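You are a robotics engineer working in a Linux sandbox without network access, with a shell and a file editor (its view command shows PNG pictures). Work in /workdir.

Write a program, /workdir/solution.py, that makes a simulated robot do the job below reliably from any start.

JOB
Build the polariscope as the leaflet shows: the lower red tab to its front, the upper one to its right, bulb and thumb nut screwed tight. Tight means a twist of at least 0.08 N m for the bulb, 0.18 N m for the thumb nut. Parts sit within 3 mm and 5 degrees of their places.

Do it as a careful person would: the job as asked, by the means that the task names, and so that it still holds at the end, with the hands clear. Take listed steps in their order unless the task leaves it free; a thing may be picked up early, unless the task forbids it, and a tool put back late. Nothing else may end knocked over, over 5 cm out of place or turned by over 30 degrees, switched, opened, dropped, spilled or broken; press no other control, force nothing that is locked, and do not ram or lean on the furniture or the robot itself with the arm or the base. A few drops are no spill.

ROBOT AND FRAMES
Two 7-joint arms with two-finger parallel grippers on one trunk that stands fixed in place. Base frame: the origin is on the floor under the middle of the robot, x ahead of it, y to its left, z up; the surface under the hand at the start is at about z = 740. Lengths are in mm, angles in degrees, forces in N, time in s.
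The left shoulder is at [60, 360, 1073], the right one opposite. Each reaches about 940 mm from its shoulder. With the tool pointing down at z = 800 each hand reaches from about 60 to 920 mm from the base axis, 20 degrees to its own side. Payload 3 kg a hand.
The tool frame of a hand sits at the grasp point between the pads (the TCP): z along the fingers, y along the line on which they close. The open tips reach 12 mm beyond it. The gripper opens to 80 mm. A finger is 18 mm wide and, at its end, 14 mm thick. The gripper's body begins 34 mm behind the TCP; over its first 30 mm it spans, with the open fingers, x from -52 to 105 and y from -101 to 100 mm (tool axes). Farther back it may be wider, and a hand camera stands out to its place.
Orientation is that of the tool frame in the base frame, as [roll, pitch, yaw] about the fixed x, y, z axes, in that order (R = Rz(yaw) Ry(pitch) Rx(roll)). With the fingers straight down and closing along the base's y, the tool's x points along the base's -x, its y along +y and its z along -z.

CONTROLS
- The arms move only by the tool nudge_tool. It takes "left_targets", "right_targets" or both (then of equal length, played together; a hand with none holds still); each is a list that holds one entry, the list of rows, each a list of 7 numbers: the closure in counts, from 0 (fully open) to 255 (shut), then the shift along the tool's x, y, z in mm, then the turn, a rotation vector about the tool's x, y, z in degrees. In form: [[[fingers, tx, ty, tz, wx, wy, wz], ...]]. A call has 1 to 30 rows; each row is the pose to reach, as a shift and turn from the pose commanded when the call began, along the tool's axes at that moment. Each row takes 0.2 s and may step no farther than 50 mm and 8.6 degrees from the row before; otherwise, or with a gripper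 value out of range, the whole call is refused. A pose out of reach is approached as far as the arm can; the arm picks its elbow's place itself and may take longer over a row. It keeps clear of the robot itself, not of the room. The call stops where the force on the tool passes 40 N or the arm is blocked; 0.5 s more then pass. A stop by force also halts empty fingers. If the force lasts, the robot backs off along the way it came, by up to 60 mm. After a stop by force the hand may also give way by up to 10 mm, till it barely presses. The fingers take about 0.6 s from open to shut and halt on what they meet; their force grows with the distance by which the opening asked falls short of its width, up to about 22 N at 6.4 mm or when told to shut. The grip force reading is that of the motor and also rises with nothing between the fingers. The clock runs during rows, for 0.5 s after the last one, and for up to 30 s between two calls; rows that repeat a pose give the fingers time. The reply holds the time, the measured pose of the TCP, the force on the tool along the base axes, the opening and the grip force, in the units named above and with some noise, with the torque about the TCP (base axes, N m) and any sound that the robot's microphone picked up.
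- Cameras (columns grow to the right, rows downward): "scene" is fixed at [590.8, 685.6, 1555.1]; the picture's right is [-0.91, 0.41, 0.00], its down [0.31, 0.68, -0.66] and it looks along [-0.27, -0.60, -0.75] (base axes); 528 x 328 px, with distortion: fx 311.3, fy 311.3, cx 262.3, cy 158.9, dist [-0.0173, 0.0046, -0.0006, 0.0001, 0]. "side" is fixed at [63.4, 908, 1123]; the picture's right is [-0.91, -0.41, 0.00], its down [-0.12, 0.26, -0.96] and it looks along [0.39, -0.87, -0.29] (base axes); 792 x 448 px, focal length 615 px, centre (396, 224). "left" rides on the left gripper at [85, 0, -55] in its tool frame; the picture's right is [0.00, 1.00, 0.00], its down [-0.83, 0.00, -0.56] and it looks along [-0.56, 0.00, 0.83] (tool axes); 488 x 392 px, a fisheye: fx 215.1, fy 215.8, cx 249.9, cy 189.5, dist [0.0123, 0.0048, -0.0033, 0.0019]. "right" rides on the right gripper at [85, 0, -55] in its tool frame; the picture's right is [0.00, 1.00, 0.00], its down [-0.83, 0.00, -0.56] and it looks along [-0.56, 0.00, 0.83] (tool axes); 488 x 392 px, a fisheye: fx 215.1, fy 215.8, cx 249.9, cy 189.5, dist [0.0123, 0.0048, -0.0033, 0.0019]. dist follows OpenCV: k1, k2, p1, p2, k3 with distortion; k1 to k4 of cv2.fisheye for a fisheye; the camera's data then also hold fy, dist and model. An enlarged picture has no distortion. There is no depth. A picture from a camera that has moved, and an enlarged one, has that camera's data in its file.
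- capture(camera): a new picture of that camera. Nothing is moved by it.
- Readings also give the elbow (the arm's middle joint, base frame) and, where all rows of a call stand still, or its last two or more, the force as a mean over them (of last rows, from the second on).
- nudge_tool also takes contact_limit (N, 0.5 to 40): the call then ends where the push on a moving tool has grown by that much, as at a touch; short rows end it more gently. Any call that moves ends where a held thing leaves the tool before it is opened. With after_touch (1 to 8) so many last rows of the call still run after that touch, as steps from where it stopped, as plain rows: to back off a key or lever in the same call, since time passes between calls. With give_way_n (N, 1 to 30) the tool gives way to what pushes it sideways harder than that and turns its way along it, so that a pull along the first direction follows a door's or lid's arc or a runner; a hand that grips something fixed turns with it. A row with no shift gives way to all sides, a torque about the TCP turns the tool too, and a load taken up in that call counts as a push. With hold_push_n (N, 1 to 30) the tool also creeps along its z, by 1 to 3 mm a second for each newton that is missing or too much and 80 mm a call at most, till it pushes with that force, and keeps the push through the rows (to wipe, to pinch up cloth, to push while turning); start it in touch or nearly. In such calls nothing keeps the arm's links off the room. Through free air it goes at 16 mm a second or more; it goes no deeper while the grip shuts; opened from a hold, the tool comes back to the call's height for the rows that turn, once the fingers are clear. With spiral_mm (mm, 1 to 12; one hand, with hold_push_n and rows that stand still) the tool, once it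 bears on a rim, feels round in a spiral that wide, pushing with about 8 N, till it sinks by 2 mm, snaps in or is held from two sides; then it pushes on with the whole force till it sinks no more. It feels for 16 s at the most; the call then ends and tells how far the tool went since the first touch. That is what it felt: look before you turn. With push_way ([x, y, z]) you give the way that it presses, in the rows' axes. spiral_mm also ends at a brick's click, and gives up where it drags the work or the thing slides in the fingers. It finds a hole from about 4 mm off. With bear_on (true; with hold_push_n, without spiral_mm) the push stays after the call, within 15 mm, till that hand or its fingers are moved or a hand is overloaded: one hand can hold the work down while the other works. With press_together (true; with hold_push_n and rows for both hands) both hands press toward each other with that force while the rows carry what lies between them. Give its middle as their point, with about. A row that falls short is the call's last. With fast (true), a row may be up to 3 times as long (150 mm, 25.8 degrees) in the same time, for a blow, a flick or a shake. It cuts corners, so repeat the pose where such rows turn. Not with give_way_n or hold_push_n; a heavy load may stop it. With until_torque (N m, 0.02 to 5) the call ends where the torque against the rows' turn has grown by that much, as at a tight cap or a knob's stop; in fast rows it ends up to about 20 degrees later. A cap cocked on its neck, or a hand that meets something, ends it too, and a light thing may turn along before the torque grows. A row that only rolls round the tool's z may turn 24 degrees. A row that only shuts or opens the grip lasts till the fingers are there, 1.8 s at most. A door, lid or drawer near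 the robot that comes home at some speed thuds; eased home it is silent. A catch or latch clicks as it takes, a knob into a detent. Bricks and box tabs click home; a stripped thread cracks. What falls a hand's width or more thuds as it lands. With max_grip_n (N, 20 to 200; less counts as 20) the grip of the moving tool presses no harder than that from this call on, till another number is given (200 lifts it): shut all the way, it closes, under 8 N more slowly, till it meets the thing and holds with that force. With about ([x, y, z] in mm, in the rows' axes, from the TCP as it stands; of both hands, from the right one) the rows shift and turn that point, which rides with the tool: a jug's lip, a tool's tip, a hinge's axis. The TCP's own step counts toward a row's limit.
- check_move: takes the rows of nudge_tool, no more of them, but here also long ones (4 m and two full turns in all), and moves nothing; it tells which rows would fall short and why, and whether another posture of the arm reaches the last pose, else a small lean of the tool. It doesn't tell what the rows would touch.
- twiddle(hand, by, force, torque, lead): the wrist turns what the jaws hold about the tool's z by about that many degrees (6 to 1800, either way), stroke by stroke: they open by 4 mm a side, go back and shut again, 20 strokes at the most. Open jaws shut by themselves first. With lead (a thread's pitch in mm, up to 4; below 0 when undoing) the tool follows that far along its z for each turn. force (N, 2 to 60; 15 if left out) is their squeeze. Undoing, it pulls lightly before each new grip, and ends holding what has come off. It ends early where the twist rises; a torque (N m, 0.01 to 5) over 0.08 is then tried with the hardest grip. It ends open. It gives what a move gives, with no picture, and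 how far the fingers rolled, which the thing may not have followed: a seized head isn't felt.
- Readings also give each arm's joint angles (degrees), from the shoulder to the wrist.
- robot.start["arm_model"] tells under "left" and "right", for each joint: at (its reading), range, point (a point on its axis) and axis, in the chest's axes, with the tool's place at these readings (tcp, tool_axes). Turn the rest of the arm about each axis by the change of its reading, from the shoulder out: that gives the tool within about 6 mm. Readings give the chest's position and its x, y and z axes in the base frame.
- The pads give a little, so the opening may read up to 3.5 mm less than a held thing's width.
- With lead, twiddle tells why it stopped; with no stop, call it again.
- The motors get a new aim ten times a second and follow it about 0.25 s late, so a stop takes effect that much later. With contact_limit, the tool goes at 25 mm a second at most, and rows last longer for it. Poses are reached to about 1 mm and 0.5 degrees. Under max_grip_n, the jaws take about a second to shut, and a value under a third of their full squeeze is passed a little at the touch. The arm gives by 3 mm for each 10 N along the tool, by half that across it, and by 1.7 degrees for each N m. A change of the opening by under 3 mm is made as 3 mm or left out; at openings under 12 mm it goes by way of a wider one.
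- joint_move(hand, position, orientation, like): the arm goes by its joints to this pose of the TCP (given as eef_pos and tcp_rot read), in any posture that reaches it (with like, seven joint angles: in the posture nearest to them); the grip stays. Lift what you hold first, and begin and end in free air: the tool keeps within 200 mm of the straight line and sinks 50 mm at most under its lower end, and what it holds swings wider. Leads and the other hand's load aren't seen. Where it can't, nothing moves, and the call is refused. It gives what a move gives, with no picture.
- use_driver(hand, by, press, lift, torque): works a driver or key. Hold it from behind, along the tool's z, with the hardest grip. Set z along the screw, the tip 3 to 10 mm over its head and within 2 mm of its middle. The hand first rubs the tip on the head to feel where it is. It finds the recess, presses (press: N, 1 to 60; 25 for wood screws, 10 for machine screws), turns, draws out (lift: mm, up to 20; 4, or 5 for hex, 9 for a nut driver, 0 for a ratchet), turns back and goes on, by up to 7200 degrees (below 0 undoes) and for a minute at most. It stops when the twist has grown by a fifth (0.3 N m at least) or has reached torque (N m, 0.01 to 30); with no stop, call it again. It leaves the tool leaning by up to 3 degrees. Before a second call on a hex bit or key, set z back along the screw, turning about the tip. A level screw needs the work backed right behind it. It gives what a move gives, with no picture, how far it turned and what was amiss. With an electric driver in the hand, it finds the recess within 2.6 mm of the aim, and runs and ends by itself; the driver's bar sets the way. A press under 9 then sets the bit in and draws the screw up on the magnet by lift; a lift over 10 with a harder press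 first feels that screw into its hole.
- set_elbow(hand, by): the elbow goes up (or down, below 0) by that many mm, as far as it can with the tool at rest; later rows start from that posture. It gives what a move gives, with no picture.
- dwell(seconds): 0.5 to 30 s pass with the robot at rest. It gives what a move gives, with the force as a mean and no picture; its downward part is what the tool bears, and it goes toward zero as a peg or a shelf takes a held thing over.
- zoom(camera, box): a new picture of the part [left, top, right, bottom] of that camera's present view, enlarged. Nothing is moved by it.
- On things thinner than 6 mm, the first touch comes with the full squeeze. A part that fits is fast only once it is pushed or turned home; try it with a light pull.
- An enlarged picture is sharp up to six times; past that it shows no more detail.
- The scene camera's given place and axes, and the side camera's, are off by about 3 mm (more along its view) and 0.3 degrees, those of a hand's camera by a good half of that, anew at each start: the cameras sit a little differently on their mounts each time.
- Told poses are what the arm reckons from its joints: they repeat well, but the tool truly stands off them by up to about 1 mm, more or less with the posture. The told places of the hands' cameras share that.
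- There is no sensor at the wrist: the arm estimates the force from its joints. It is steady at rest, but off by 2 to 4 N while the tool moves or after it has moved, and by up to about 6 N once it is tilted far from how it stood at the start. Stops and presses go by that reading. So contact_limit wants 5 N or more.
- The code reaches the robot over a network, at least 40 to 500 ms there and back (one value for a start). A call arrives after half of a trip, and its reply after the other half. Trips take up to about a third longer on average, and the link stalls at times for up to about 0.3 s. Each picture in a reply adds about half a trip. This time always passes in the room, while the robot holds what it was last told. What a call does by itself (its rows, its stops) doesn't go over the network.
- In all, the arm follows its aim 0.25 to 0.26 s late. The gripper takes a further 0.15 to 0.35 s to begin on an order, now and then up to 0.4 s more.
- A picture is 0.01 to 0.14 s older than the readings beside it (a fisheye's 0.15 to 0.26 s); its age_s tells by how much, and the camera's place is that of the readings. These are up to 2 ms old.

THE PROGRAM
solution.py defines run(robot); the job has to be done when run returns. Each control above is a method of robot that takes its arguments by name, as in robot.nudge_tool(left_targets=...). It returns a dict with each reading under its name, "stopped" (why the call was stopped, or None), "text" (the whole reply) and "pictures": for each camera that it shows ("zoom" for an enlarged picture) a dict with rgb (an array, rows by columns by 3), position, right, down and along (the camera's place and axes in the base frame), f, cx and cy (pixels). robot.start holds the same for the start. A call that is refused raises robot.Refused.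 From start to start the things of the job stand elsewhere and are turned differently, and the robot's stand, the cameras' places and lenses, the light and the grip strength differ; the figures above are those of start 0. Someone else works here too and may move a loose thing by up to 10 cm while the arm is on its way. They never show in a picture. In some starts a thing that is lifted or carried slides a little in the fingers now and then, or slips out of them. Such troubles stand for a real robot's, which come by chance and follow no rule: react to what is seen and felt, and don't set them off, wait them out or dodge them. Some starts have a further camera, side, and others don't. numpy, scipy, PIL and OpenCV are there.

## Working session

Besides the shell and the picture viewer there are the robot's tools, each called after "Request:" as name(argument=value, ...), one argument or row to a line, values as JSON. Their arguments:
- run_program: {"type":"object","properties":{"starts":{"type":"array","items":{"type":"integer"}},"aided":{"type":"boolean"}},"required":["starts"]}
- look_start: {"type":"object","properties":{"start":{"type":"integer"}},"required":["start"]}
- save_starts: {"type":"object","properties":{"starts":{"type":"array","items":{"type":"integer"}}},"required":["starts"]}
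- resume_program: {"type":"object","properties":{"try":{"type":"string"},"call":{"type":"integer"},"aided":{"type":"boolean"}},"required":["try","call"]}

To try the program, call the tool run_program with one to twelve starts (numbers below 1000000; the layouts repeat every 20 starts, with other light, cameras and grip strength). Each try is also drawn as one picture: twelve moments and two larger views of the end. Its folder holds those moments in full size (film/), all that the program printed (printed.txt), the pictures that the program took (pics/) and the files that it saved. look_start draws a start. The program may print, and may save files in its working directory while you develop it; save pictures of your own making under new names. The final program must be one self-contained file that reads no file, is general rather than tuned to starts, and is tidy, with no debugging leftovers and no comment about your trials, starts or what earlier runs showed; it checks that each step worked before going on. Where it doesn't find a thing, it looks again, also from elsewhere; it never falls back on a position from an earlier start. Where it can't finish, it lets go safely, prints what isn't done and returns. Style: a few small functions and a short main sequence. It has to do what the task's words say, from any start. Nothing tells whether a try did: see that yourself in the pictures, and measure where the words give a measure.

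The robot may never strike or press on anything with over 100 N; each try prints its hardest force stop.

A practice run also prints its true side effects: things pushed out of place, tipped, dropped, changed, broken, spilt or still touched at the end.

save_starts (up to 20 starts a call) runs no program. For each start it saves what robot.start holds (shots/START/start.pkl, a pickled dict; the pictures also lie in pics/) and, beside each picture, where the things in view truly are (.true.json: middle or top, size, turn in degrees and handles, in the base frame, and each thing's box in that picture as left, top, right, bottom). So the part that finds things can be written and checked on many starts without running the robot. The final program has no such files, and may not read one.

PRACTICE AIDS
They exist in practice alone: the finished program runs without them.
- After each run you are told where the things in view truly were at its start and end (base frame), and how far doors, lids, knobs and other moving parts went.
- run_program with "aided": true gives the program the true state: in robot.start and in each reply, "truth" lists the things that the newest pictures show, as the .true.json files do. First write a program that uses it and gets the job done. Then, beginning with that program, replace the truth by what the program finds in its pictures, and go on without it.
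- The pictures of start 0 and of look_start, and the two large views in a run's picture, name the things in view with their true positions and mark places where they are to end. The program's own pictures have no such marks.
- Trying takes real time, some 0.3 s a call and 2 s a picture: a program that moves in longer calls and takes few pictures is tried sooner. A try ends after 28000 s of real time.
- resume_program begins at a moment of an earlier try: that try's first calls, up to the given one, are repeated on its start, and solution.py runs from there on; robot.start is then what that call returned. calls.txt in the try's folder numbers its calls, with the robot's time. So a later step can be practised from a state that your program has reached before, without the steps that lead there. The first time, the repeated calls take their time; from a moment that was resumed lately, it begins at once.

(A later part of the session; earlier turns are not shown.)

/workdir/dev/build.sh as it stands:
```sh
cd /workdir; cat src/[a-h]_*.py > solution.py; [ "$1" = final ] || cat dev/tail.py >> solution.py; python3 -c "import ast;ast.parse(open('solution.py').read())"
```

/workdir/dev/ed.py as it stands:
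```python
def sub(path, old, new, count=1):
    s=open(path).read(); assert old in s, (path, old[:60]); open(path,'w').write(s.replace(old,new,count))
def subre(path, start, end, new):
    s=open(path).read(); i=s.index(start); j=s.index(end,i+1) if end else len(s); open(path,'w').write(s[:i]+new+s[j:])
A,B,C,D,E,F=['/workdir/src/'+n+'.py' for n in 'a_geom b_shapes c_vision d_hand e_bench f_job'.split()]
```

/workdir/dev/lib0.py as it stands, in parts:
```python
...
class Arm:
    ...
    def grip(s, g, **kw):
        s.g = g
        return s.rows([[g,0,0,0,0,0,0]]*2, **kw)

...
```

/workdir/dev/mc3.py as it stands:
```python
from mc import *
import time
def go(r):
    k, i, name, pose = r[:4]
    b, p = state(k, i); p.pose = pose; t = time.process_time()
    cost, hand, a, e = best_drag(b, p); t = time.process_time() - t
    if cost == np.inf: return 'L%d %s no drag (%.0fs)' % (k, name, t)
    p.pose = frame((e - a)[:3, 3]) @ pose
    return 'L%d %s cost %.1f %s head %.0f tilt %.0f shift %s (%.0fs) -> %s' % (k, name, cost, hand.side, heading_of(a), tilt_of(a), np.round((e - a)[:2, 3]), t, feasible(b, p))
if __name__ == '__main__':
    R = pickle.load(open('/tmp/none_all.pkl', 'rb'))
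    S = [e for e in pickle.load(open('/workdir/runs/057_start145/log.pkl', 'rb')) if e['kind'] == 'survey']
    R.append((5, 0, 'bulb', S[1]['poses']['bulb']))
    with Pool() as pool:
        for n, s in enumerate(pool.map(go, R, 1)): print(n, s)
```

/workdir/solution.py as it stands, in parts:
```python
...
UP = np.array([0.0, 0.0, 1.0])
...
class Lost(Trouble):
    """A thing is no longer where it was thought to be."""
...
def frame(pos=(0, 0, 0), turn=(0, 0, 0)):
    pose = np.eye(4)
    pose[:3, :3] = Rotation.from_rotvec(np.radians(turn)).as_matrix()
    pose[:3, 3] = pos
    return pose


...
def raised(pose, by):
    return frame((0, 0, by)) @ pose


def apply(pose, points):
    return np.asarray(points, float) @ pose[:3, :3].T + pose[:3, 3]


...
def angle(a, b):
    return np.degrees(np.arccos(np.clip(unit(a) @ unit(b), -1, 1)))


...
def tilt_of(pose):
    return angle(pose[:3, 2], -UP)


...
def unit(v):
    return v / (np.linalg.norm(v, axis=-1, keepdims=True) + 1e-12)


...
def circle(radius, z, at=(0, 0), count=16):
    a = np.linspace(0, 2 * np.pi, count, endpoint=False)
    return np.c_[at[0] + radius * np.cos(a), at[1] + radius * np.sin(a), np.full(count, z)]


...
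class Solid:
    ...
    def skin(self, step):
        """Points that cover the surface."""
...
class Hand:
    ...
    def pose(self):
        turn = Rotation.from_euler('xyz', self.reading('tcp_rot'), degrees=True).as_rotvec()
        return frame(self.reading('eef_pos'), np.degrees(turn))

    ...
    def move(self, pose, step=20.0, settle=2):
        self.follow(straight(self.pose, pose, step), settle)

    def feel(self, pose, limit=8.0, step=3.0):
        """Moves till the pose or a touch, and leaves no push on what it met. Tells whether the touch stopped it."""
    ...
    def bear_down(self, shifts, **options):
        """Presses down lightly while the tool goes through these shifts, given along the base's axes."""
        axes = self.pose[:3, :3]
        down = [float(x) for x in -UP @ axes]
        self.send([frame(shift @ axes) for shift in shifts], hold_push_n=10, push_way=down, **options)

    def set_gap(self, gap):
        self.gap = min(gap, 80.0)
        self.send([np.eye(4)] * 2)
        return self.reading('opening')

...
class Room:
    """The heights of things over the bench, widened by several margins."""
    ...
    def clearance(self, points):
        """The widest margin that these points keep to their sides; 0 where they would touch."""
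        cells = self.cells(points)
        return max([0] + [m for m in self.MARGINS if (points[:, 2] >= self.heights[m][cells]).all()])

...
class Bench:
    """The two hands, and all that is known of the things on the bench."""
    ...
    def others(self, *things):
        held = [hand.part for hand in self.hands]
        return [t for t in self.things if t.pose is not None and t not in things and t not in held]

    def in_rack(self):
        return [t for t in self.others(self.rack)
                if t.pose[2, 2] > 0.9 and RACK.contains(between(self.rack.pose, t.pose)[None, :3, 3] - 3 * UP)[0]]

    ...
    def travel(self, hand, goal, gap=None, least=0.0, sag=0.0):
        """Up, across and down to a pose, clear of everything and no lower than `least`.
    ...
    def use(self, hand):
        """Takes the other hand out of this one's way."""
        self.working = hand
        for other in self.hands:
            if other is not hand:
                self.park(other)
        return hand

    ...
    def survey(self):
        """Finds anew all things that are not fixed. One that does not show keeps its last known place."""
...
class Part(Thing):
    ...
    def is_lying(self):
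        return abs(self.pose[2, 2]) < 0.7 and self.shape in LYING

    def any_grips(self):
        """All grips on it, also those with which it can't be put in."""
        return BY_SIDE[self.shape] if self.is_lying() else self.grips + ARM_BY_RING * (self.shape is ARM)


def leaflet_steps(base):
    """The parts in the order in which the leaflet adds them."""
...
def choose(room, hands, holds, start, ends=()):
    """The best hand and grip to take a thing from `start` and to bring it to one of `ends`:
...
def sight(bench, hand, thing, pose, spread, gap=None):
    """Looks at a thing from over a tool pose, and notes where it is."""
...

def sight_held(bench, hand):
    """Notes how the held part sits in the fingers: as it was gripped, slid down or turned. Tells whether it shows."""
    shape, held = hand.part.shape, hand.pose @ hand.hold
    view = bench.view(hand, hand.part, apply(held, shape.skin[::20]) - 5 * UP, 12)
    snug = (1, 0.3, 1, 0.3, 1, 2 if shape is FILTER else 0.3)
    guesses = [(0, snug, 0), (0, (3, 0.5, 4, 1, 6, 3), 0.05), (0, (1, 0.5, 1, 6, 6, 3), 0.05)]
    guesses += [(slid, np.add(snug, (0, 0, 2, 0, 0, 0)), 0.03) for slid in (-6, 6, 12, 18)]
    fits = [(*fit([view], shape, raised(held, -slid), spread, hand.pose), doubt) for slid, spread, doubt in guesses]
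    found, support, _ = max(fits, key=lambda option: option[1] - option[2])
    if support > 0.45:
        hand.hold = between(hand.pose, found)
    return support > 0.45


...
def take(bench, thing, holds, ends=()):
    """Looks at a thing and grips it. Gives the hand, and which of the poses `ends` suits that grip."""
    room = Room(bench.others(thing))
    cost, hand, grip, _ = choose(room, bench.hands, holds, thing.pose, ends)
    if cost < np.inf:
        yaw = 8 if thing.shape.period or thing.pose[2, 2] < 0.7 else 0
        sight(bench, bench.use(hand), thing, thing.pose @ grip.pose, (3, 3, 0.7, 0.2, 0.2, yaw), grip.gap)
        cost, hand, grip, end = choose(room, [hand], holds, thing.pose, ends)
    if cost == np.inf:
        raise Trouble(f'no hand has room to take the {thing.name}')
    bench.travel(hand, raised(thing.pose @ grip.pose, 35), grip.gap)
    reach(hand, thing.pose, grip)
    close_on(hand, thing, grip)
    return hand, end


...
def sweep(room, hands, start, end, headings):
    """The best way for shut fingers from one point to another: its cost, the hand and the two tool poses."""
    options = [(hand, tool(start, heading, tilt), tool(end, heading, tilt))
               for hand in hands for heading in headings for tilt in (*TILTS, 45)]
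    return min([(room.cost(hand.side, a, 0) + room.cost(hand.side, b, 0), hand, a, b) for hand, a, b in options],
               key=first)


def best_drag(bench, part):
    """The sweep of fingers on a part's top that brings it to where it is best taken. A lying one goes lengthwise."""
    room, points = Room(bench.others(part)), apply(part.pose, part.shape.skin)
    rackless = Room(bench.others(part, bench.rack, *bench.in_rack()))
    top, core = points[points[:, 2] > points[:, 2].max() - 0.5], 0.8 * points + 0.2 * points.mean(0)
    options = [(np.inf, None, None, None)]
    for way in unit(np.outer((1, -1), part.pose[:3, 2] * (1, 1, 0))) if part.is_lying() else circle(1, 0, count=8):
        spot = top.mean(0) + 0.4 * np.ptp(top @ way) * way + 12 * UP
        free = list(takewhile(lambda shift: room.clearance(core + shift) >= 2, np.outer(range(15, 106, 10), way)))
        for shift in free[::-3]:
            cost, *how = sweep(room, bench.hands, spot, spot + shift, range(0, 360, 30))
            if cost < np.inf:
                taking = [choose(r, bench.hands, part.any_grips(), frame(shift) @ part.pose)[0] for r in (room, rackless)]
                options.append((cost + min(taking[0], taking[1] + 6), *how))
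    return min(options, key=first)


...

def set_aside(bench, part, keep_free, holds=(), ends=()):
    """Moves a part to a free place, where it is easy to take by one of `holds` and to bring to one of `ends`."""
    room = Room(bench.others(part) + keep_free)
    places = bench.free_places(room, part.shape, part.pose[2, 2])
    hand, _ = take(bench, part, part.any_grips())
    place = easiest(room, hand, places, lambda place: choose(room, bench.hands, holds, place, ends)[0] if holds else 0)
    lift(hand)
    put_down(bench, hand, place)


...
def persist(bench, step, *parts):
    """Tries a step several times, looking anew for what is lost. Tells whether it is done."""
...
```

Request:
run_program(
  starts=[155,143],
)

```text
start 155: the program ran to its end; ended at 370 s after 79 calls; force stops 0; side effects: none; picture: runs/058_start155/film.png
truly, at the start (base frame, mm): lamp housing middle [516.0, 166.0, 771.0], turned -20.0 degrees; diffuser ring middle [525.0, 273.0, 749.0], turned 29.0 degrees; polarising filter middle [322.0, 75.0, 749.0], turned -24.0 degrees; stage ring middle [326.0, 234.0, 746.0], turned 162.0 degrees; conoscope rod middle [514.0, -271.0, 779.0], turned -95.0 degrees; square column middle [525.0, -147.0, 833.0], turned -95.0 degrees; filter arm middle [400.0, 395.0, 753.0], turned -173.0 degrees; polarising filter middle [300.0, -319.0, 749.0], turned 179.0 degrees; magnifier ring middle [546.0, -409.0, 746.0], turned 127.0 degrees; bulb middle [451.0, -88.0, 753.0], turned 105.0 degrees; thumb nut middle [295.0, -93.0, 748.0], turned -136.0 degrees; parts rack middle [520.0, -211.0, 750.0], turned -95.0 degrees; leaflet middle [721.0, 68.0, 873.0], turned -86.0 degrees; polariscope base middle [470.0, 20.0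, 775.0], turned -90.0 degrees; sample bag middle [792.0, 415.0, 750.0], turned -96.0 degrees; wipe box middle [810.0, -500.0, 770.0], turned -94.0 degrees
truly, at the end (base frame, mm): lamp housing middle [518.0, 168.0, 771.0], turned -36.0 degrees; diffuser ring middle [524.0, 378.0, 749.0], turned 29.0 degrees; polarising filter middle [322.0, 1.0, 749.0], turned -24.0 degrees; stage ring middle [359.0, 203.0, 746.0], turned 161.0 degrees; conoscope rod middle [514.0, -271.0, 779.0], turned -95.0 degrees; square column middle [525.0, -147.0, 833.0], turned -95.0 degrees; filter arm middle [453.0, 448.0, 753.0], turned -173.0 degrees; polarising filter middle [404.0, -319.0, 749.0], turned 179.0 degrees; magnifier ring middle [599.0, -357.0, 746.0], turned 127.0 degrees; bulb middle [421.0, -107.0, 753.0], turned -86.0 degrees; thumb nut middle [242.0, -41.0, 748.0], turned -136.0 degrees; parts rack middle [520.0, -211.0, 750.0], turned -95.0 degrees
bulb tilt 0 shift [-105.    6.] aim [351. -84.] hand went [-103.    7.] no hand had room to take it
lamp housing tilt 0 shift [-15.   0.] aim [501. 165.] hand went [-14.  -1.] no hand had room to take it
diffuser tilt 0 shift [  0. 105.] aim [526. 376.] hand went [  0. 105.] no hand had room to take it
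lower filter tilt 30 shift [105.   0.] aim [ 404. -327.] hand went [105.  -0.] no hand had room to take it
stage tilt 15 shift [ 32. -32.] aim [359. 200.] hand went [ 32. -32.] no hand had room to take it
filter arm tilt 0 shift [53. 53.] aim [452. 459.] hand went [53. 53.] no hand had room to take it
thumb nut tilt 0 shift [-53.  53.] aim [242. -44.] hand went [-52.  52.] no hand had room to take it
upper filter tilt 0 shift [  0. -75.] aim [324.   4.] hand went [  0. -75.] no hand had room to take it
magnifier tilt 0 shift [53. 53.] aim [ 598. -358.] hand went [53. 53.] no hand had room to take it

start 143: the program ran to its end; ended at 356 s after 72 calls; force stops 0; side effects: none; picture: runs/058_start143/film.png
truly, at the start (base frame, mm): lamp housing middle [712.0, 78.0, 771.0], turned -90.0 degrees; diffuser ring middle [686.0, 216.0, 749.0], turned -24.0 degrees; polarising filter middle [644.0, -10.0, 749.0], turned 173.0 degrees; stage ring middle [443.0, 200.0, 746.0], turned 118.0 degrees; conoscope rod middle [596.0, -425.0, 779.0], turned -74.0 degrees; square column middle [560.0, -305.0, 833.0], turned -74.0 degrees; filter arm middle [342.0, 196.0, 753.0], turned -160.0 degrees; polarising filter middle [539.0, 30.0, 749.0], turned -58.0 degrees; magnifier ring middle [397.0, -419.0, 746.0], turned 168.0 degrees; bulb middle [579.0, -368.0, 772.0], turned -74.0 degrees; thumb nut middle [458.0, -492.0, 748.0], turned -70.0 degrees; polariscope base middle [520.0, -130.0, 775.0], turned -90.0 degrees; parts rack middle [579.0, -368.0, 750.0], turned -74.0 degrees; leaflet middle [799.0, -219.0, 873.0], turned -89.0 degrees
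truly, at the end (base frame, mm): lamp housing middle [682.0, 48.0, 769.0], turned -44.0 degrees; diffuser ring middle [687.0, 320.0, 749.0], turned -24.0 degrees; polarising filter middle [643.0, -11.0, 749.0], turned 174.0 degrees; stage ring middle [518.0, 126.0, 746.0], turned 117.0 degrees; conoscope rod middle [596.0, -425.0, 779.0], turned -74.0 degrees; square column middle [560.0, -305.0, 833.0], turned -74.0 degrees; filter arm middle [417.0, 123.0, 753.0], turned -160.0 degrees; polarising filter middle [508.0, -2.0, 749.0], turned -58.0 degrees; magnifier ring middle [471.0, -493.0, 746.0], turned 166.0 degrees; bulb middle [579.0, -368.0, 772.0], turned -74.0 degrees; thumb nut middle [381.0, -483.0, 748.0], turned -71.0 degrees; parts rack middle [579.0, -368.0, 750.0], turned -74.0 degrees; polariscope base middle [520.0, -130.0, 775.0], turned -90.0 degrees
lamp housing tilt 0 shift [-32. -32.] aim [679.  45.] hand went [-30. -32.] no hand had room to take it
diffuser tilt 0 shift [  0. 105.] aim [686. 320.] hand went [  1. 104.] no hand had room to take it
lower filter tilt 0 shift [-35.   0.] aim [607. -15.] hand went [1. 0.] no hand had room to take it
stage tilt 0 shift [ 74. -74.] aim [517. 124.] hand went [ 74. -74.] no hand had room to take it
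filter arm tilt 0 shift [ 74. -74.] aim [412. 131.] hand went [ 74. -74.] no hand had room to take it
thumb nut tilt 0 shift [ 74. -74.] aim [ 531. -566.] hand went [0. 0.] no hand had room to take it
upper filter tilt 0 shift [-32. -32.] aim [510.   0.] hand went [-32. -32.] no hand had room to take it
magnifier tilt 0 shift [ 74. -74.] aim [ 471. -494.] hand went [ 74. -74.] no hand had room to take it
```

```bash
cd /workdir/dev; python3 - <<'EOF'
from ed import *
subre(F, 'def best_drag(', 'def set_aside(', '''def best_drag(bench, part, hands):
    """The sweep of fingers on a part's top that brings it to where it is best taken.
    A lying part goes lengthwise, and a tall one is borne on at its rear so that it does not tip."""
    points, load = apply(part.pose, part.shape.skin), [bench.rack] + bench.in_rack()
    room, rackless = Room(bench.others(part)), Room(bench.others(part, *load))
    top, core = points[points[:, 2] > points[:, 2].max() - 0.5], 0.8 * points + 0.2 * points.mean(0)
    ahead, options = 0.4 if np.ptp(points[:, 2]) < 30 else -0.4, [(np.inf, None, None, None)]
    for way in unit(np.outer((1, -1), part.pose[:3, 2] * (1, 1, 0))) if part.is_lying() else circle(1, 0, count=8):
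        spot = top.mean(0) + ahead * np.ptp(top @ way) * way + 12 * UP
        free = list(takewhile(lambda shift: room.clearance(core + shift), np.outer(range(15, 106, 10), way)))
        for shift in free[::-3]:
            cost, *how = sweep(room, hands, spot, spot + shift, range(0, 360, 30))
            if cost < np.inf:
                at_once, later = (choose(around, bench.hands, part.any_grips(), frame(shift) @ part.pose)[0]
                                  for around in (room, rackless))
                options.append((cost + min(at_once, later + 6) + np.linalg.norm(shift) / 100, *how))
    return min(options, key=first)


def drag_out(bench, part):
    """Draws a part out of a place that is too tight for any grip. It then has to be found anew."""
    cost, hand, start, end = best_drag(bench, part, bench.hands)
    if cost < np.inf:
        sight_loose(bench, bench.use(hand), part, start, 80)
        cost, hand, start, end = best_drag(bench, part, [hand])
    if cost < np.inf:
        hand.set_gap(0)
        bench.travel(hand, raised(start, 25))
        if hand.feel(raised(start, -8), step=2):
            hand.bear_down(np.linspace(0, (end - start)[:3, 3], 25))
        hand.move(raised(hand.pose, 25), 8)
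    part.trail = [part.pose]
    raise Lost('no hand had room to take it')


''')
sub(F, '''def sight_held(bench, hand):''', '''def sight_loose(bench, hand, thing, pose, gap):
    yaw = 8 if thing.shape.period or thing.pose[2, 2] < 0.7 else 0
    sight(bench, bench.use(hand), thing, pose, (3, 3, 0.7, 0.2, 0.2, yaw), gap)


def sight_held(bench, hand):''')
sub(F, '''        yaw = 8 if thing.shape.period or thing.pose[2, 2] < 0.7 else 0
        sight(bench, bench.use(hand), thing, thing.pose @ grip.pose, (3, 3, 0.7, 0.2, 0.2, yaw), grip.gap)
''', '''        sight_loose(bench, hand, thing, thing.pose @ grip.pose, grip.gap)
''')
sub(F, 'sight_loose(bench, bench.use(hand), part, start, 80)', 'sight_loose(bench, hand, part, start, 80)')
EOF
cd ..; sh dev/build.sh; cat > /tmp/harness_drag.py <<'EOF'
def _run(robot):
    bench = Bench(robot); parts = leaflet_steps(bench.base); bench.things += parts
    persist(bench, prepare)
    _best = best_drag; plan = {}
    def bd(bench, part, hands):
        plan['p'] = _best(bench, part, hands); plan['was'] = part.pose; return plan['p']
    globals()['best_drag'] = bd
    for part in [parts[i] for i in (0, 1, 3, 8, 0, 1, 0)]:
        if part in bench.in_rack(): continue
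        try: drag_out(bench, part)
        except Trouble as e:
            cost, hand, a, b = plan['p']
            if hand is None: print(part.name, 'no plan'); continue
            went = np.round((hand.pose - a)[:2, 3]); bench.survey()
            mid = lambda p: apply(p, part.shape.skin.mean(0))
            print(part.name, 'tilt %.0f' % tilt_of(a), 'shift', np.round((b - a)[:2, 3]), 'hand', went, 'part', np.round(mid(part.pose) - mid(plan['was'])), 'axis by %.0f' % angle(part.pose[:3, 2], plan['was'][:3, 2]), str(e)[:12])
    persist(bench, finish)
EOF
cat /tmp/harness_drag.py >> solution.py
```

```text
(no output)
```

Request:
run_program(
  starts=[155,159],
)

```text
start 155: the program ran to its end; ended at 688 s after 167 calls; force stops 0; side effects: none; picture: runs/059_start155/film.png
truly, at the start (base frame, mm): lamp housing middle [516.0, 166.0, 771.0], turned -20.0 degrees; diffuser ring middle [525.0, 273.0, 749.0], turned 29.0 degrees; polarising filter middle [322.0, 75.0, 749.0], turned -24.0 degrees; stage ring middle [326.0, 234.0, 746.0], turned 162.0 degrees; conoscope rod middle [514.0, -271.0, 779.0], turned -95.0 degrees; square column middle [525.0, -147.0, 833.0], turned -95.0 degrees; filter arm middle [400.0, 395.0, 753.0], turned -173.0 degrees; polarising filter middle [300.0, -319.0, 749.0], turned 179.0 degrees; magnifier ring middle [546.0, -409.0, 746.0], turned 127.0 degrees; bulb middle [451.0, -88.0, 753.0], turned 105.0 degrees; thumb nut middle [295.0, -93.0, 748.0], turned -136.0 degrees; parts rack middle [520.0, -211.0, 750.0], turned -95.0 degrees; leaflet middle [721.0, 68.0, 873.0], turned -86.0 degrees; polariscope base middle [470.0, 20.0, 775.0], turned -90.0 degrees; sample bag middle [792.0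, 415.0, 750.0], turned -96.0 degrees; wipe box middle [810.0, -500.0, 770.0], turned -94.0 degrees
truly, at the end (base frame, mm): lamp housing middle [531.0, 180.0, 771.0], turned -20.0 degrees; diffuser ring middle [525.0, 273.0, 749.0], turned 29.0 degrees; polarising filter middle [322.0, 75.0, 749.0], turned -24.0 degrees; stage ring middle [326.0, 234.0, 746.0], turned 162.0 degrees; conoscope rod middle [514.0, -271.0, 779.0], turned -95.0 degrees; square column middle [525.0, -147.0, 833.0], turned -95.0 degrees; filter arm middle [400.0, 395.0, 753.0], turned -173.0 degrees; polarising filter middle [345.0, -319.0, 749.0], turned 179.0 degrees; magnifier ring middle [546.0, -409.0, 746.0], turned 127.0 degrees; bulb middle [373.0, -87.0, 753.0], turned -95.0 degrees; thumb nut middle [296.0, -49.0, 748.0], turned -136.0 degrees; parts rack middle [520.0, -211.0, 750.0], turned -95.0 degrees
bulb tilt 0 shift [-105.    7.] hand [-104.    6.] part [ 0. -1.  1.] axis by 1 no hand had 
lamp housing tilt 0 shift [ 0. 15.] hand [ 0. 15.] part [ 0. 14.  1.] axis by 0 no hand had 
lower filter tilt 30 shift [45.  0.] hand [45. -0.] part [45. -2.  1.] axis by 0 no hand had 
thumb nut tilt 0 shift [ 0. 45.] hand [ 0. 45.] part [ 2. 41. -0.] axis by 0 no hand had 
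bulb tilt 15 shift [-75.   5.] hand [-74.   5.] part [-74.   1.   1.] axis by 0 no hand had 
lamp housing tilt 0 shift [15.  0.] hand [15.  0.] part [15. -1.  1.] axis by 0 no hand had 
bulb tilt 0 shift [15. -1.] hand [16. -1.] part [-5. -7.  1.] axis by 1 no hand had

start 159: the program ran to its end; ended at 448 s after 101 calls; force stops 0; side effects: none; picture: runs/059_start159/film.png
truly, at the start (base frame, mm): lamp housing middle [626.0, 205.0, 771.0], turned 173.0 degrees; diffuser ring middle [615.0, 323.0, 749.0], turned 6.0 degrees; polarising filter middle [470.0, -71.0, 749.0], turned 89.0 degrees; stage ring middle [435.0, 206.0, 746.0], turned -69.0 degrees; conoscope rod middle [586.0, -227.0, 779.0], turned -91.0 degrees; square column middle [589.0, -102.0, 833.0], turned -91.0 degrees; filter arm middle [654.0, 470.0, 753.0], turned 11.0 degrees; polarising filter middle [396.0, 82.0, 749.0], turned 179.0 degrees; magnifier ring middle [423.0, -218.0, 746.0], turned -89.0 degrees; bulb middle [661.0, -105.0, 753.0], turned -23.0 degrees; thumb nut middle [519.0, -201.0, 748.0], turned -132.0 degrees; leaflet middle [811.0, 58.0, 873.0], turned -90.0 degrees; polariscope base middle [570.0, 70.0, 775.0], turned -90.0 degrees; parts rack middle [588.0, -167.0, 750.0], turned -91.0 degrees; wipe box middle [910.0, -450.0, 770.0], turned -94.0 degrees
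truly, at the end (base frame, mm): lamp housing middle [604.0, 205.0, 771.0], turned 174.0 degrees; diffuser ring middle [615.0, 323.0, 749.0], turned 6.0 degrees; polarising filter middle [470.0, -71.0, 749.0], turned 89.0 degrees; stage ring middle [435.0, 206.0, 746.0], turned -69.0 degrees; conoscope rod middle [586.0, -227.0, 779.0], turned -91.0 degrees; square column middle [589.0, -102.0, 833.0], turned -91.0 degrees; filter arm middle [654.0, 470.0, 753.0], turned 11.0 degrees; polarising filter middle [367.0, 165.0, 749.0], turned 180.0 degrees; magnifier ring middle [423.0, -218.0, 746.0], turned -89.0 degrees; bulb middle [661.0, -105.0, 753.0], turned -23.0 degrees; thumb nut middle [507.0, -191.0, 748.0], turned -132.0 degrees; parts rack middle [588.0, -167.0, 750.0], turned -91.0 degrees
bulb no plan
lamp housing tilt 0 shift [-11.  11.] hand [-11.  11.] part [-11.  11.   0.] axis by 0 no hand had 
lower filter tilt 0 shift [  0. -15.] hand [ 0. -0.] part [-30.  84.   0.] axis by 0 no hand had 
thumb nut tilt 0 shift [-11.  11.] hand [-10.  11.] part [-13.   9.  -0.] axis by 0 no hand had 
bulb no plan
lamp housing tilt 0 shift [-11. -11.] hand [-11. -10.] part [-13.  -9.   0.] axis by 0 no hand had 
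bulb no plan
```

```bash
cd /workdir; cat > /tmp/l59.py <<'EOF'
import pickle, numpy as np, sys
L = [e for e in pickle.load(open(sys.argv[1],'rb'))]
C = [e for e in L if e['kind'] in ('call','fit')]
for j,e in enumerate(C):
    if e['kind']=='call' and 'hold_push_n' in e['args']:
        f=[x for x in C[:j] if x['kind']=='fit'][-1]
        if f['shape']!='BULB': continue
        print('fit', f['shape'], round(f['support'],2), np.round(f['after'][:3,3],1), np.round(f['after'][:3,2],2), 'glass mid', np.round(f['after'][:3,3]+35*f['after'][:3,2],1))
        s='left' if 'left_targets' in e['args'] else 'right'
        for x in C[j-2:j+2]:
            r=x['reply']; print('  ',x['n'], r[s+'_eef_pos'], r[s+'_tcp_rot'], r[s+'_wrist_force'], r[s+'_opening'], r['stopped'], r['text'].split('\n')[-1][:150] if 'hold_push_n' in x['args'] else '')
EOF
python3 /tmp/l59.py runs/059_start155/log.pkl
```

```text
fit BULB 0.84 [425.5 -86.3 752.2] [ 1.   -0.06 -0.  ] glass mid [460.5 -88.5 752.1]
   26 [452.7, -88.2, 801.9] [-179.7, -0.1, 180.0] [0.3, 0.1, 0.4] 0.0 None 
   27 [454.7, -87.8, 777.9] [-180.0, 0.4, 180.0] [0.6, -1.6, 1.3] 0.0 stopped in row 16 (right hand): the force on the tool changed by as much as was asked; the commanded pose now lies on the row's line, as far along as the tool got 
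   28 [353.1, -81.6, 752.1] [-180.0, 0.4, 179.8] [10.6, -4.0, 12.3] 0.0 None chest axes: [[1.0, 0.0, 0.0], [0.0, 1.0, 0.0], [0.0, 0.0, 1.0]]
   29 [348.9, -81.6, 773.5] [179.9, 0.1, 179.7] [-0.1, -1.0, 0.2] 0.0 None 
fit BULB 0.23 [476.2 -93.8 749.6] [-1.    0.07 -0.01] glass mid [441.3 -91.3 749.1]
   111 [454.2, -85.9, 802.1] [-179.9, -14.9, -90.0] [0.7, -1.0, -0.1] 0.0 None 
   112 [454.3, -85.3, 778.5] [-179.9, -14.9, -90.0] [1.3, 0.1, -1.1] 0.0 stopped in row 15 (right hand): the force on the tool changed by as much as was asked; the commanded pose now lies on the row's line, as far along as the tool got 
   113 [382.3, -80.0, 778.2] [-179.3, -14.7, -90.2] [6.2, -0.6, 7.9] 0.0 None chest axes: [[1.0, 0.0, 0.0001], [0.0, 1.0, 0.0], [-0.0001, 0.0, 1.0]]
   114 [380.0, -81.0, 799.4] [-179.9, -14.9, -90.0] [1.1, -1.3, -1.2] 0.0 None 
fit BULB 0.26 [400.8 -84.7 759.9] [-0.99  0.1  -0.12] glass mid [366.3 -81.  755.8]
   150 [393.9, -82.5, 802.0] [-180.0, -0.1, -179.8] [1.0, 0.2, -1.1] 0.0 None 
   151 [394.6, -82.4, 777.8] [-180.0, -0.1, -179.8] [1.5, -1.2, -0.6] 0.0 stopped in row 16 (right hand): the force on the tool changed by as much as was asked; the commanded pose now lies on the row's line, as far along as the tool got 
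   152 [409.6, -83.8, 775.4] [180.0, -0.3, -179.8] [-1.0, 0.3, -0.1] 0.0 None chest axes: [[1.0, 0.0, -0.0001], [0.0, 1.0, 0.0], [0.0001, 0.0, 1.0]]
   153 [410.3, -83.6, 800.0] [-180.0, -0.1, -179.8] [0.1, 0.0, -1.2] 0.0 None 
```

```bash
cd /workdir/dev; python3 - <<'EOF'
from ed import *
sub(F, "hand.bear_down(np.linspace(0, (end - start)[:3, 3], 25))", "hand.bear_down(np.outer(np.linspace(-0.6, 1.1, 30).clip(0, 1), (end - start)[:3, 3]))")
sub(F, "np.ptp(points[:, 2]) < 30 else", "np.ptp(points[:, 2]) < 20 else")
sub(F, "A lying part goes lengthwise, and a tall one is borne on at its rear so that it does not tip.", "A lying part goes lengthwise. Only a flat one is borne on at its front: others would tip or slip away.")
EOF
sed -i 's/best_drag(b, p);/best_drag(b, p, b.hands);/' mc3.py; timeout 500 python3 mc3.py | grep "bulb\|arm\|housing\|no drag"
cd ..; sh dev/build.sh; sed -i 's/for i in (0, 1, 3, 8, 0, 1, 0)/for i in (0, 7, 0, 0)/' /tmp/harness_drag.py; cat /tmp/harness_drag.py >> solution.py
```

```text
0 L0 bulb cost 8.9 left head -90 tilt 0 shift [-103.  -18.] (1s) -> ('regrip', np.float64(1.4588200143065069))
3 L3 lamp housing cost 12.2 left head 90 tilt 30 shift [74. 74.] (7s) -> ('direct', np.float64(5.748467610756573))
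6 L5 bulb cost 4.5 right head 0 tilt 0 shift [-11.  10.] (1s) -> ('regrip', np.float64(2.7335579052376677))
7 L5 bulb cost 3.8 right head 0 tilt 0 shift [-18.  17.] (1s) -> ('regrip', np.float64(1.9604101970287011))
8 L8 bulb cost 12.5 left head -90 tilt 0 shift [13. -7.] (1s) -> ('rack', np.float64(2.9807458346440883))
9 L9 lamp housing cost 12.7 left head 90 tilt 30 shift [74. 74.] (3s) -> ('direct', np.float64(2.159288638121189))
10 L10 bulb cost 10.1 right head 90 tilt 15 shift [105.  -6.] (1s) -> ('regrip', np.float64(3.2831285738228377))
18 L1 bulb cost 4.3 right head 90 tilt 0 shift [-71. -25.] (2s) -> ('regrip', np.float64(1.1613494478239574))
19 L8 bulb cost 15.4 left head -90 tilt 0 shift [ 40. -22.] (1s) -> ('rack', np.float64(2.306558986999901))
20 L14 filter arm cost 4.8 left head 0 tilt 0 shift [ 0. 75.] (3s) -> ('direct', np.float64(4.087808724915872))
23 L5 bulb cost 7.7 left head -90 tilt 0 shift [ 20. -15.] (1s) -> ('regrip', np.float64(2.6866346655226367))
```

Request:
run_program(
  starts=[155,148],
)

```text
start 155: the program ran to its end; ended at 394 s after 103 calls; force stops 0; side effects: none; picture: runs/060_start155/film.png
truly, at the start (base frame, mm): lamp housing middle [516.0, 166.0, 771.0], turned -20.0 degrees; diffuser ring middle [525.0, 273.0, 749.0], turned 29.0 degrees; polarising filter middle [322.0, 75.0, 749.0], turned -24.0 degrees; stage ring middle [326.0, 234.0, 746.0], turned 162.0 degrees; conoscope rod middle [514.0, -271.0, 779.0], turned -95.0 degrees; square column middle [525.0, -147.0, 833.0], turned -95.0 degrees; filter arm middle [400.0, 395.0, 753.0], turned -173.0 degrees; polarising filter middle [300.0, -319.0, 749.0], turned 179.0 degrees; magnifier ring middle [546.0, -409.0, 746.0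], turned 127.0 degrees; bulb middle [451.0, -88.0, 753.0], turned 105.0 degrees; thumb nut middle [295.0, -93.0, 748.0], turned -136.0 degrees; parts rack middle [520.0, -211.0, 750.0], turned -95.0 degrees; leaflet middle [721.0, 68.0, 873.0], turned -86.0 degrees; polariscope base middle [470.0, 20.0, 775.0], turned -90.0 degrees; sample bag middle [792.0, 415.0, 750.0], turned -96.0 degrees; wipe box middle [810.0, -500.0, 770.0], turned -94.0 degrees
truly, at the end (base frame, mm): lamp housing middle [516.0, 166.0, 771.0], turned -20.0 degrees; diffuser ring middle [525.0, 273.0, 749.0], turned 29.0 degrees; polarising filter middle [322.0, 75.0, 749.0], turned -24.0 degrees; stage ring middle [326.0, 234.0, 746.0], turned 162.0 degrees; conoscope rod middle [514.0, -271.0, 779.0], turned -95.0 degrees; square column middle [525.0, -147.0, 833.0], turned -95.0 degrees; filter arm middle [443.0, 395.0, 753.0], turned -173.0 degrees; polarising filter middle [300.0, -319.0, 749.0], turned 179.0 degrees; magnifier ring middle [546.0, -409.0, 746.0], turned 127.0 degrees; bulb middle [352.0, -84.0, 753.0], turned 86.0 degrees; thumb nut middle [295.0, -93.0, 748.0], turned -136.0 degrees; parts rack middle [520.0, -211.0, 750.0], turned -95.0 degrees
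bulb tilt 15 shift [-105.    6.] hand [-104.    6.] part [-90.   0.   1.] axis by 1 no hand had 
filter arm tilt 15 shift [45.  0.] hand [45.  0.] part [45. -0.  1.] axis by 0 no hand had 
bulb tilt 0 shift [-25.   2.] hand [-25.   1.] part [-24.  -1.   1.] axis by 0 no hand had 
bulb tilt 0 shift [15. -1.] hand [15. -1.] part [15. -2.  1.] axis by 0 no hand had

start 148: the program ran to its end; ended at 426 s after 103 calls; force stops 0; side effects: none; picture: runs/060_start148/film.png
truly, at the start (base frame, mm): lamp housing middle [614.0, 248.0, 771.0], turned -109.0 degrees; diffuser ring middle [371.0, 107.0, 749.0], turned 4.0 degrees; polarising filter middle [518.0, 202.0, 749.0], turned 9.0 degrees; stage ring middle [641.0, 139.0, 746.0], turned 91.0 degrees; conoscope rod middle [600.0, -275.0, 779.0], turned -90.0 degrees; square column middle [600.0, -150.0, 833.0], turned -90.0 degrees; filter arm middle [404.0, 313.0, 753.0], turned -104.0 degrees; polarising filter middle [607.0, -392.0, 749.0], turned 162.0 degrees; magnifier ring middle [406.0, -360.0, 746.0], turned 151.0 degrees; bulb middle [519.0, -123.0, 753.0], turned -137.0 degrees; thumb nut middle [485.0, -240.0, 748.0], turned 78.0 degrees; parts rack middle [600.0, -215.0, 750.0], turned -90.0 degrees; polariscope base middle [570.0, 20.0, 775.0], turned -90.0 degrees; leaflet middle [817.0, 9.0, 873.0], turned -83.0 degrees; sample bag middle [892.0, 415.0, 750.0], turned -96.0 degrees
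truly, at the end (base frame, mm): lamp housing middle [614.0, 248.0, 771.0], turned -109.0 degrees; diffuser ring middle [371.0, 107.0, 749.0], turned 4.0 degrees; polarising filter middle [518.0, 202.0, 749.0], turned 9.0 degrees; stage ring middle [641.0, 139.0, 746.0], turned 91.0 degrees; conoscope rod middle [600.0, -275.0, 779.0], turned -90.0 degrees; square column middle [600.0, -150.0, 833.0], turned -90.0 degrees; filter arm middle [405.0, 299.0, 753.0], turned -104.0 degrees; polarising filter middle [607.0, -392.0, 749.0], turned 162.0 degrees; magnifier ring middle [406.0, -360.0, 746.0], turned 151.0 degrees; bulb middle [493.0, -113.0, 753.0], turned -118.0 degrees; thumb nut middle [485.0, -240.0, 748.0], turned 78.0 degrees; parts rack middle [600.0, -215.0, 750.0], turned -90.0 degrees
bulb tilt 15 shift [-13.   7.] hand [-13.   8.] part [-7.  2.  1.] axis by 3 no hand had 
filter arm tilt 0 shift [  0. -15.] hand [  1. -15.] part [  1. -14.   1.] axis by 0 no hand had 
bulb tilt 15 shift [-13.   7.] hand [-13.   6.] part [-6.  1.  1.] axis by 0 no hand had 
bulb tilt 0 shift [-13.   7.] hand [-13.   7.] part [-15.   6.   1.] axis by 0 no hand had
```

```bash
cd /workdir; sh dev/build.sh; awk 'length>120{print FILENAME": "FNR}' src/*.py; rm -rf /tmp/src_061; cp -r src /tmp/src_061
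```

```text
(no output)
```

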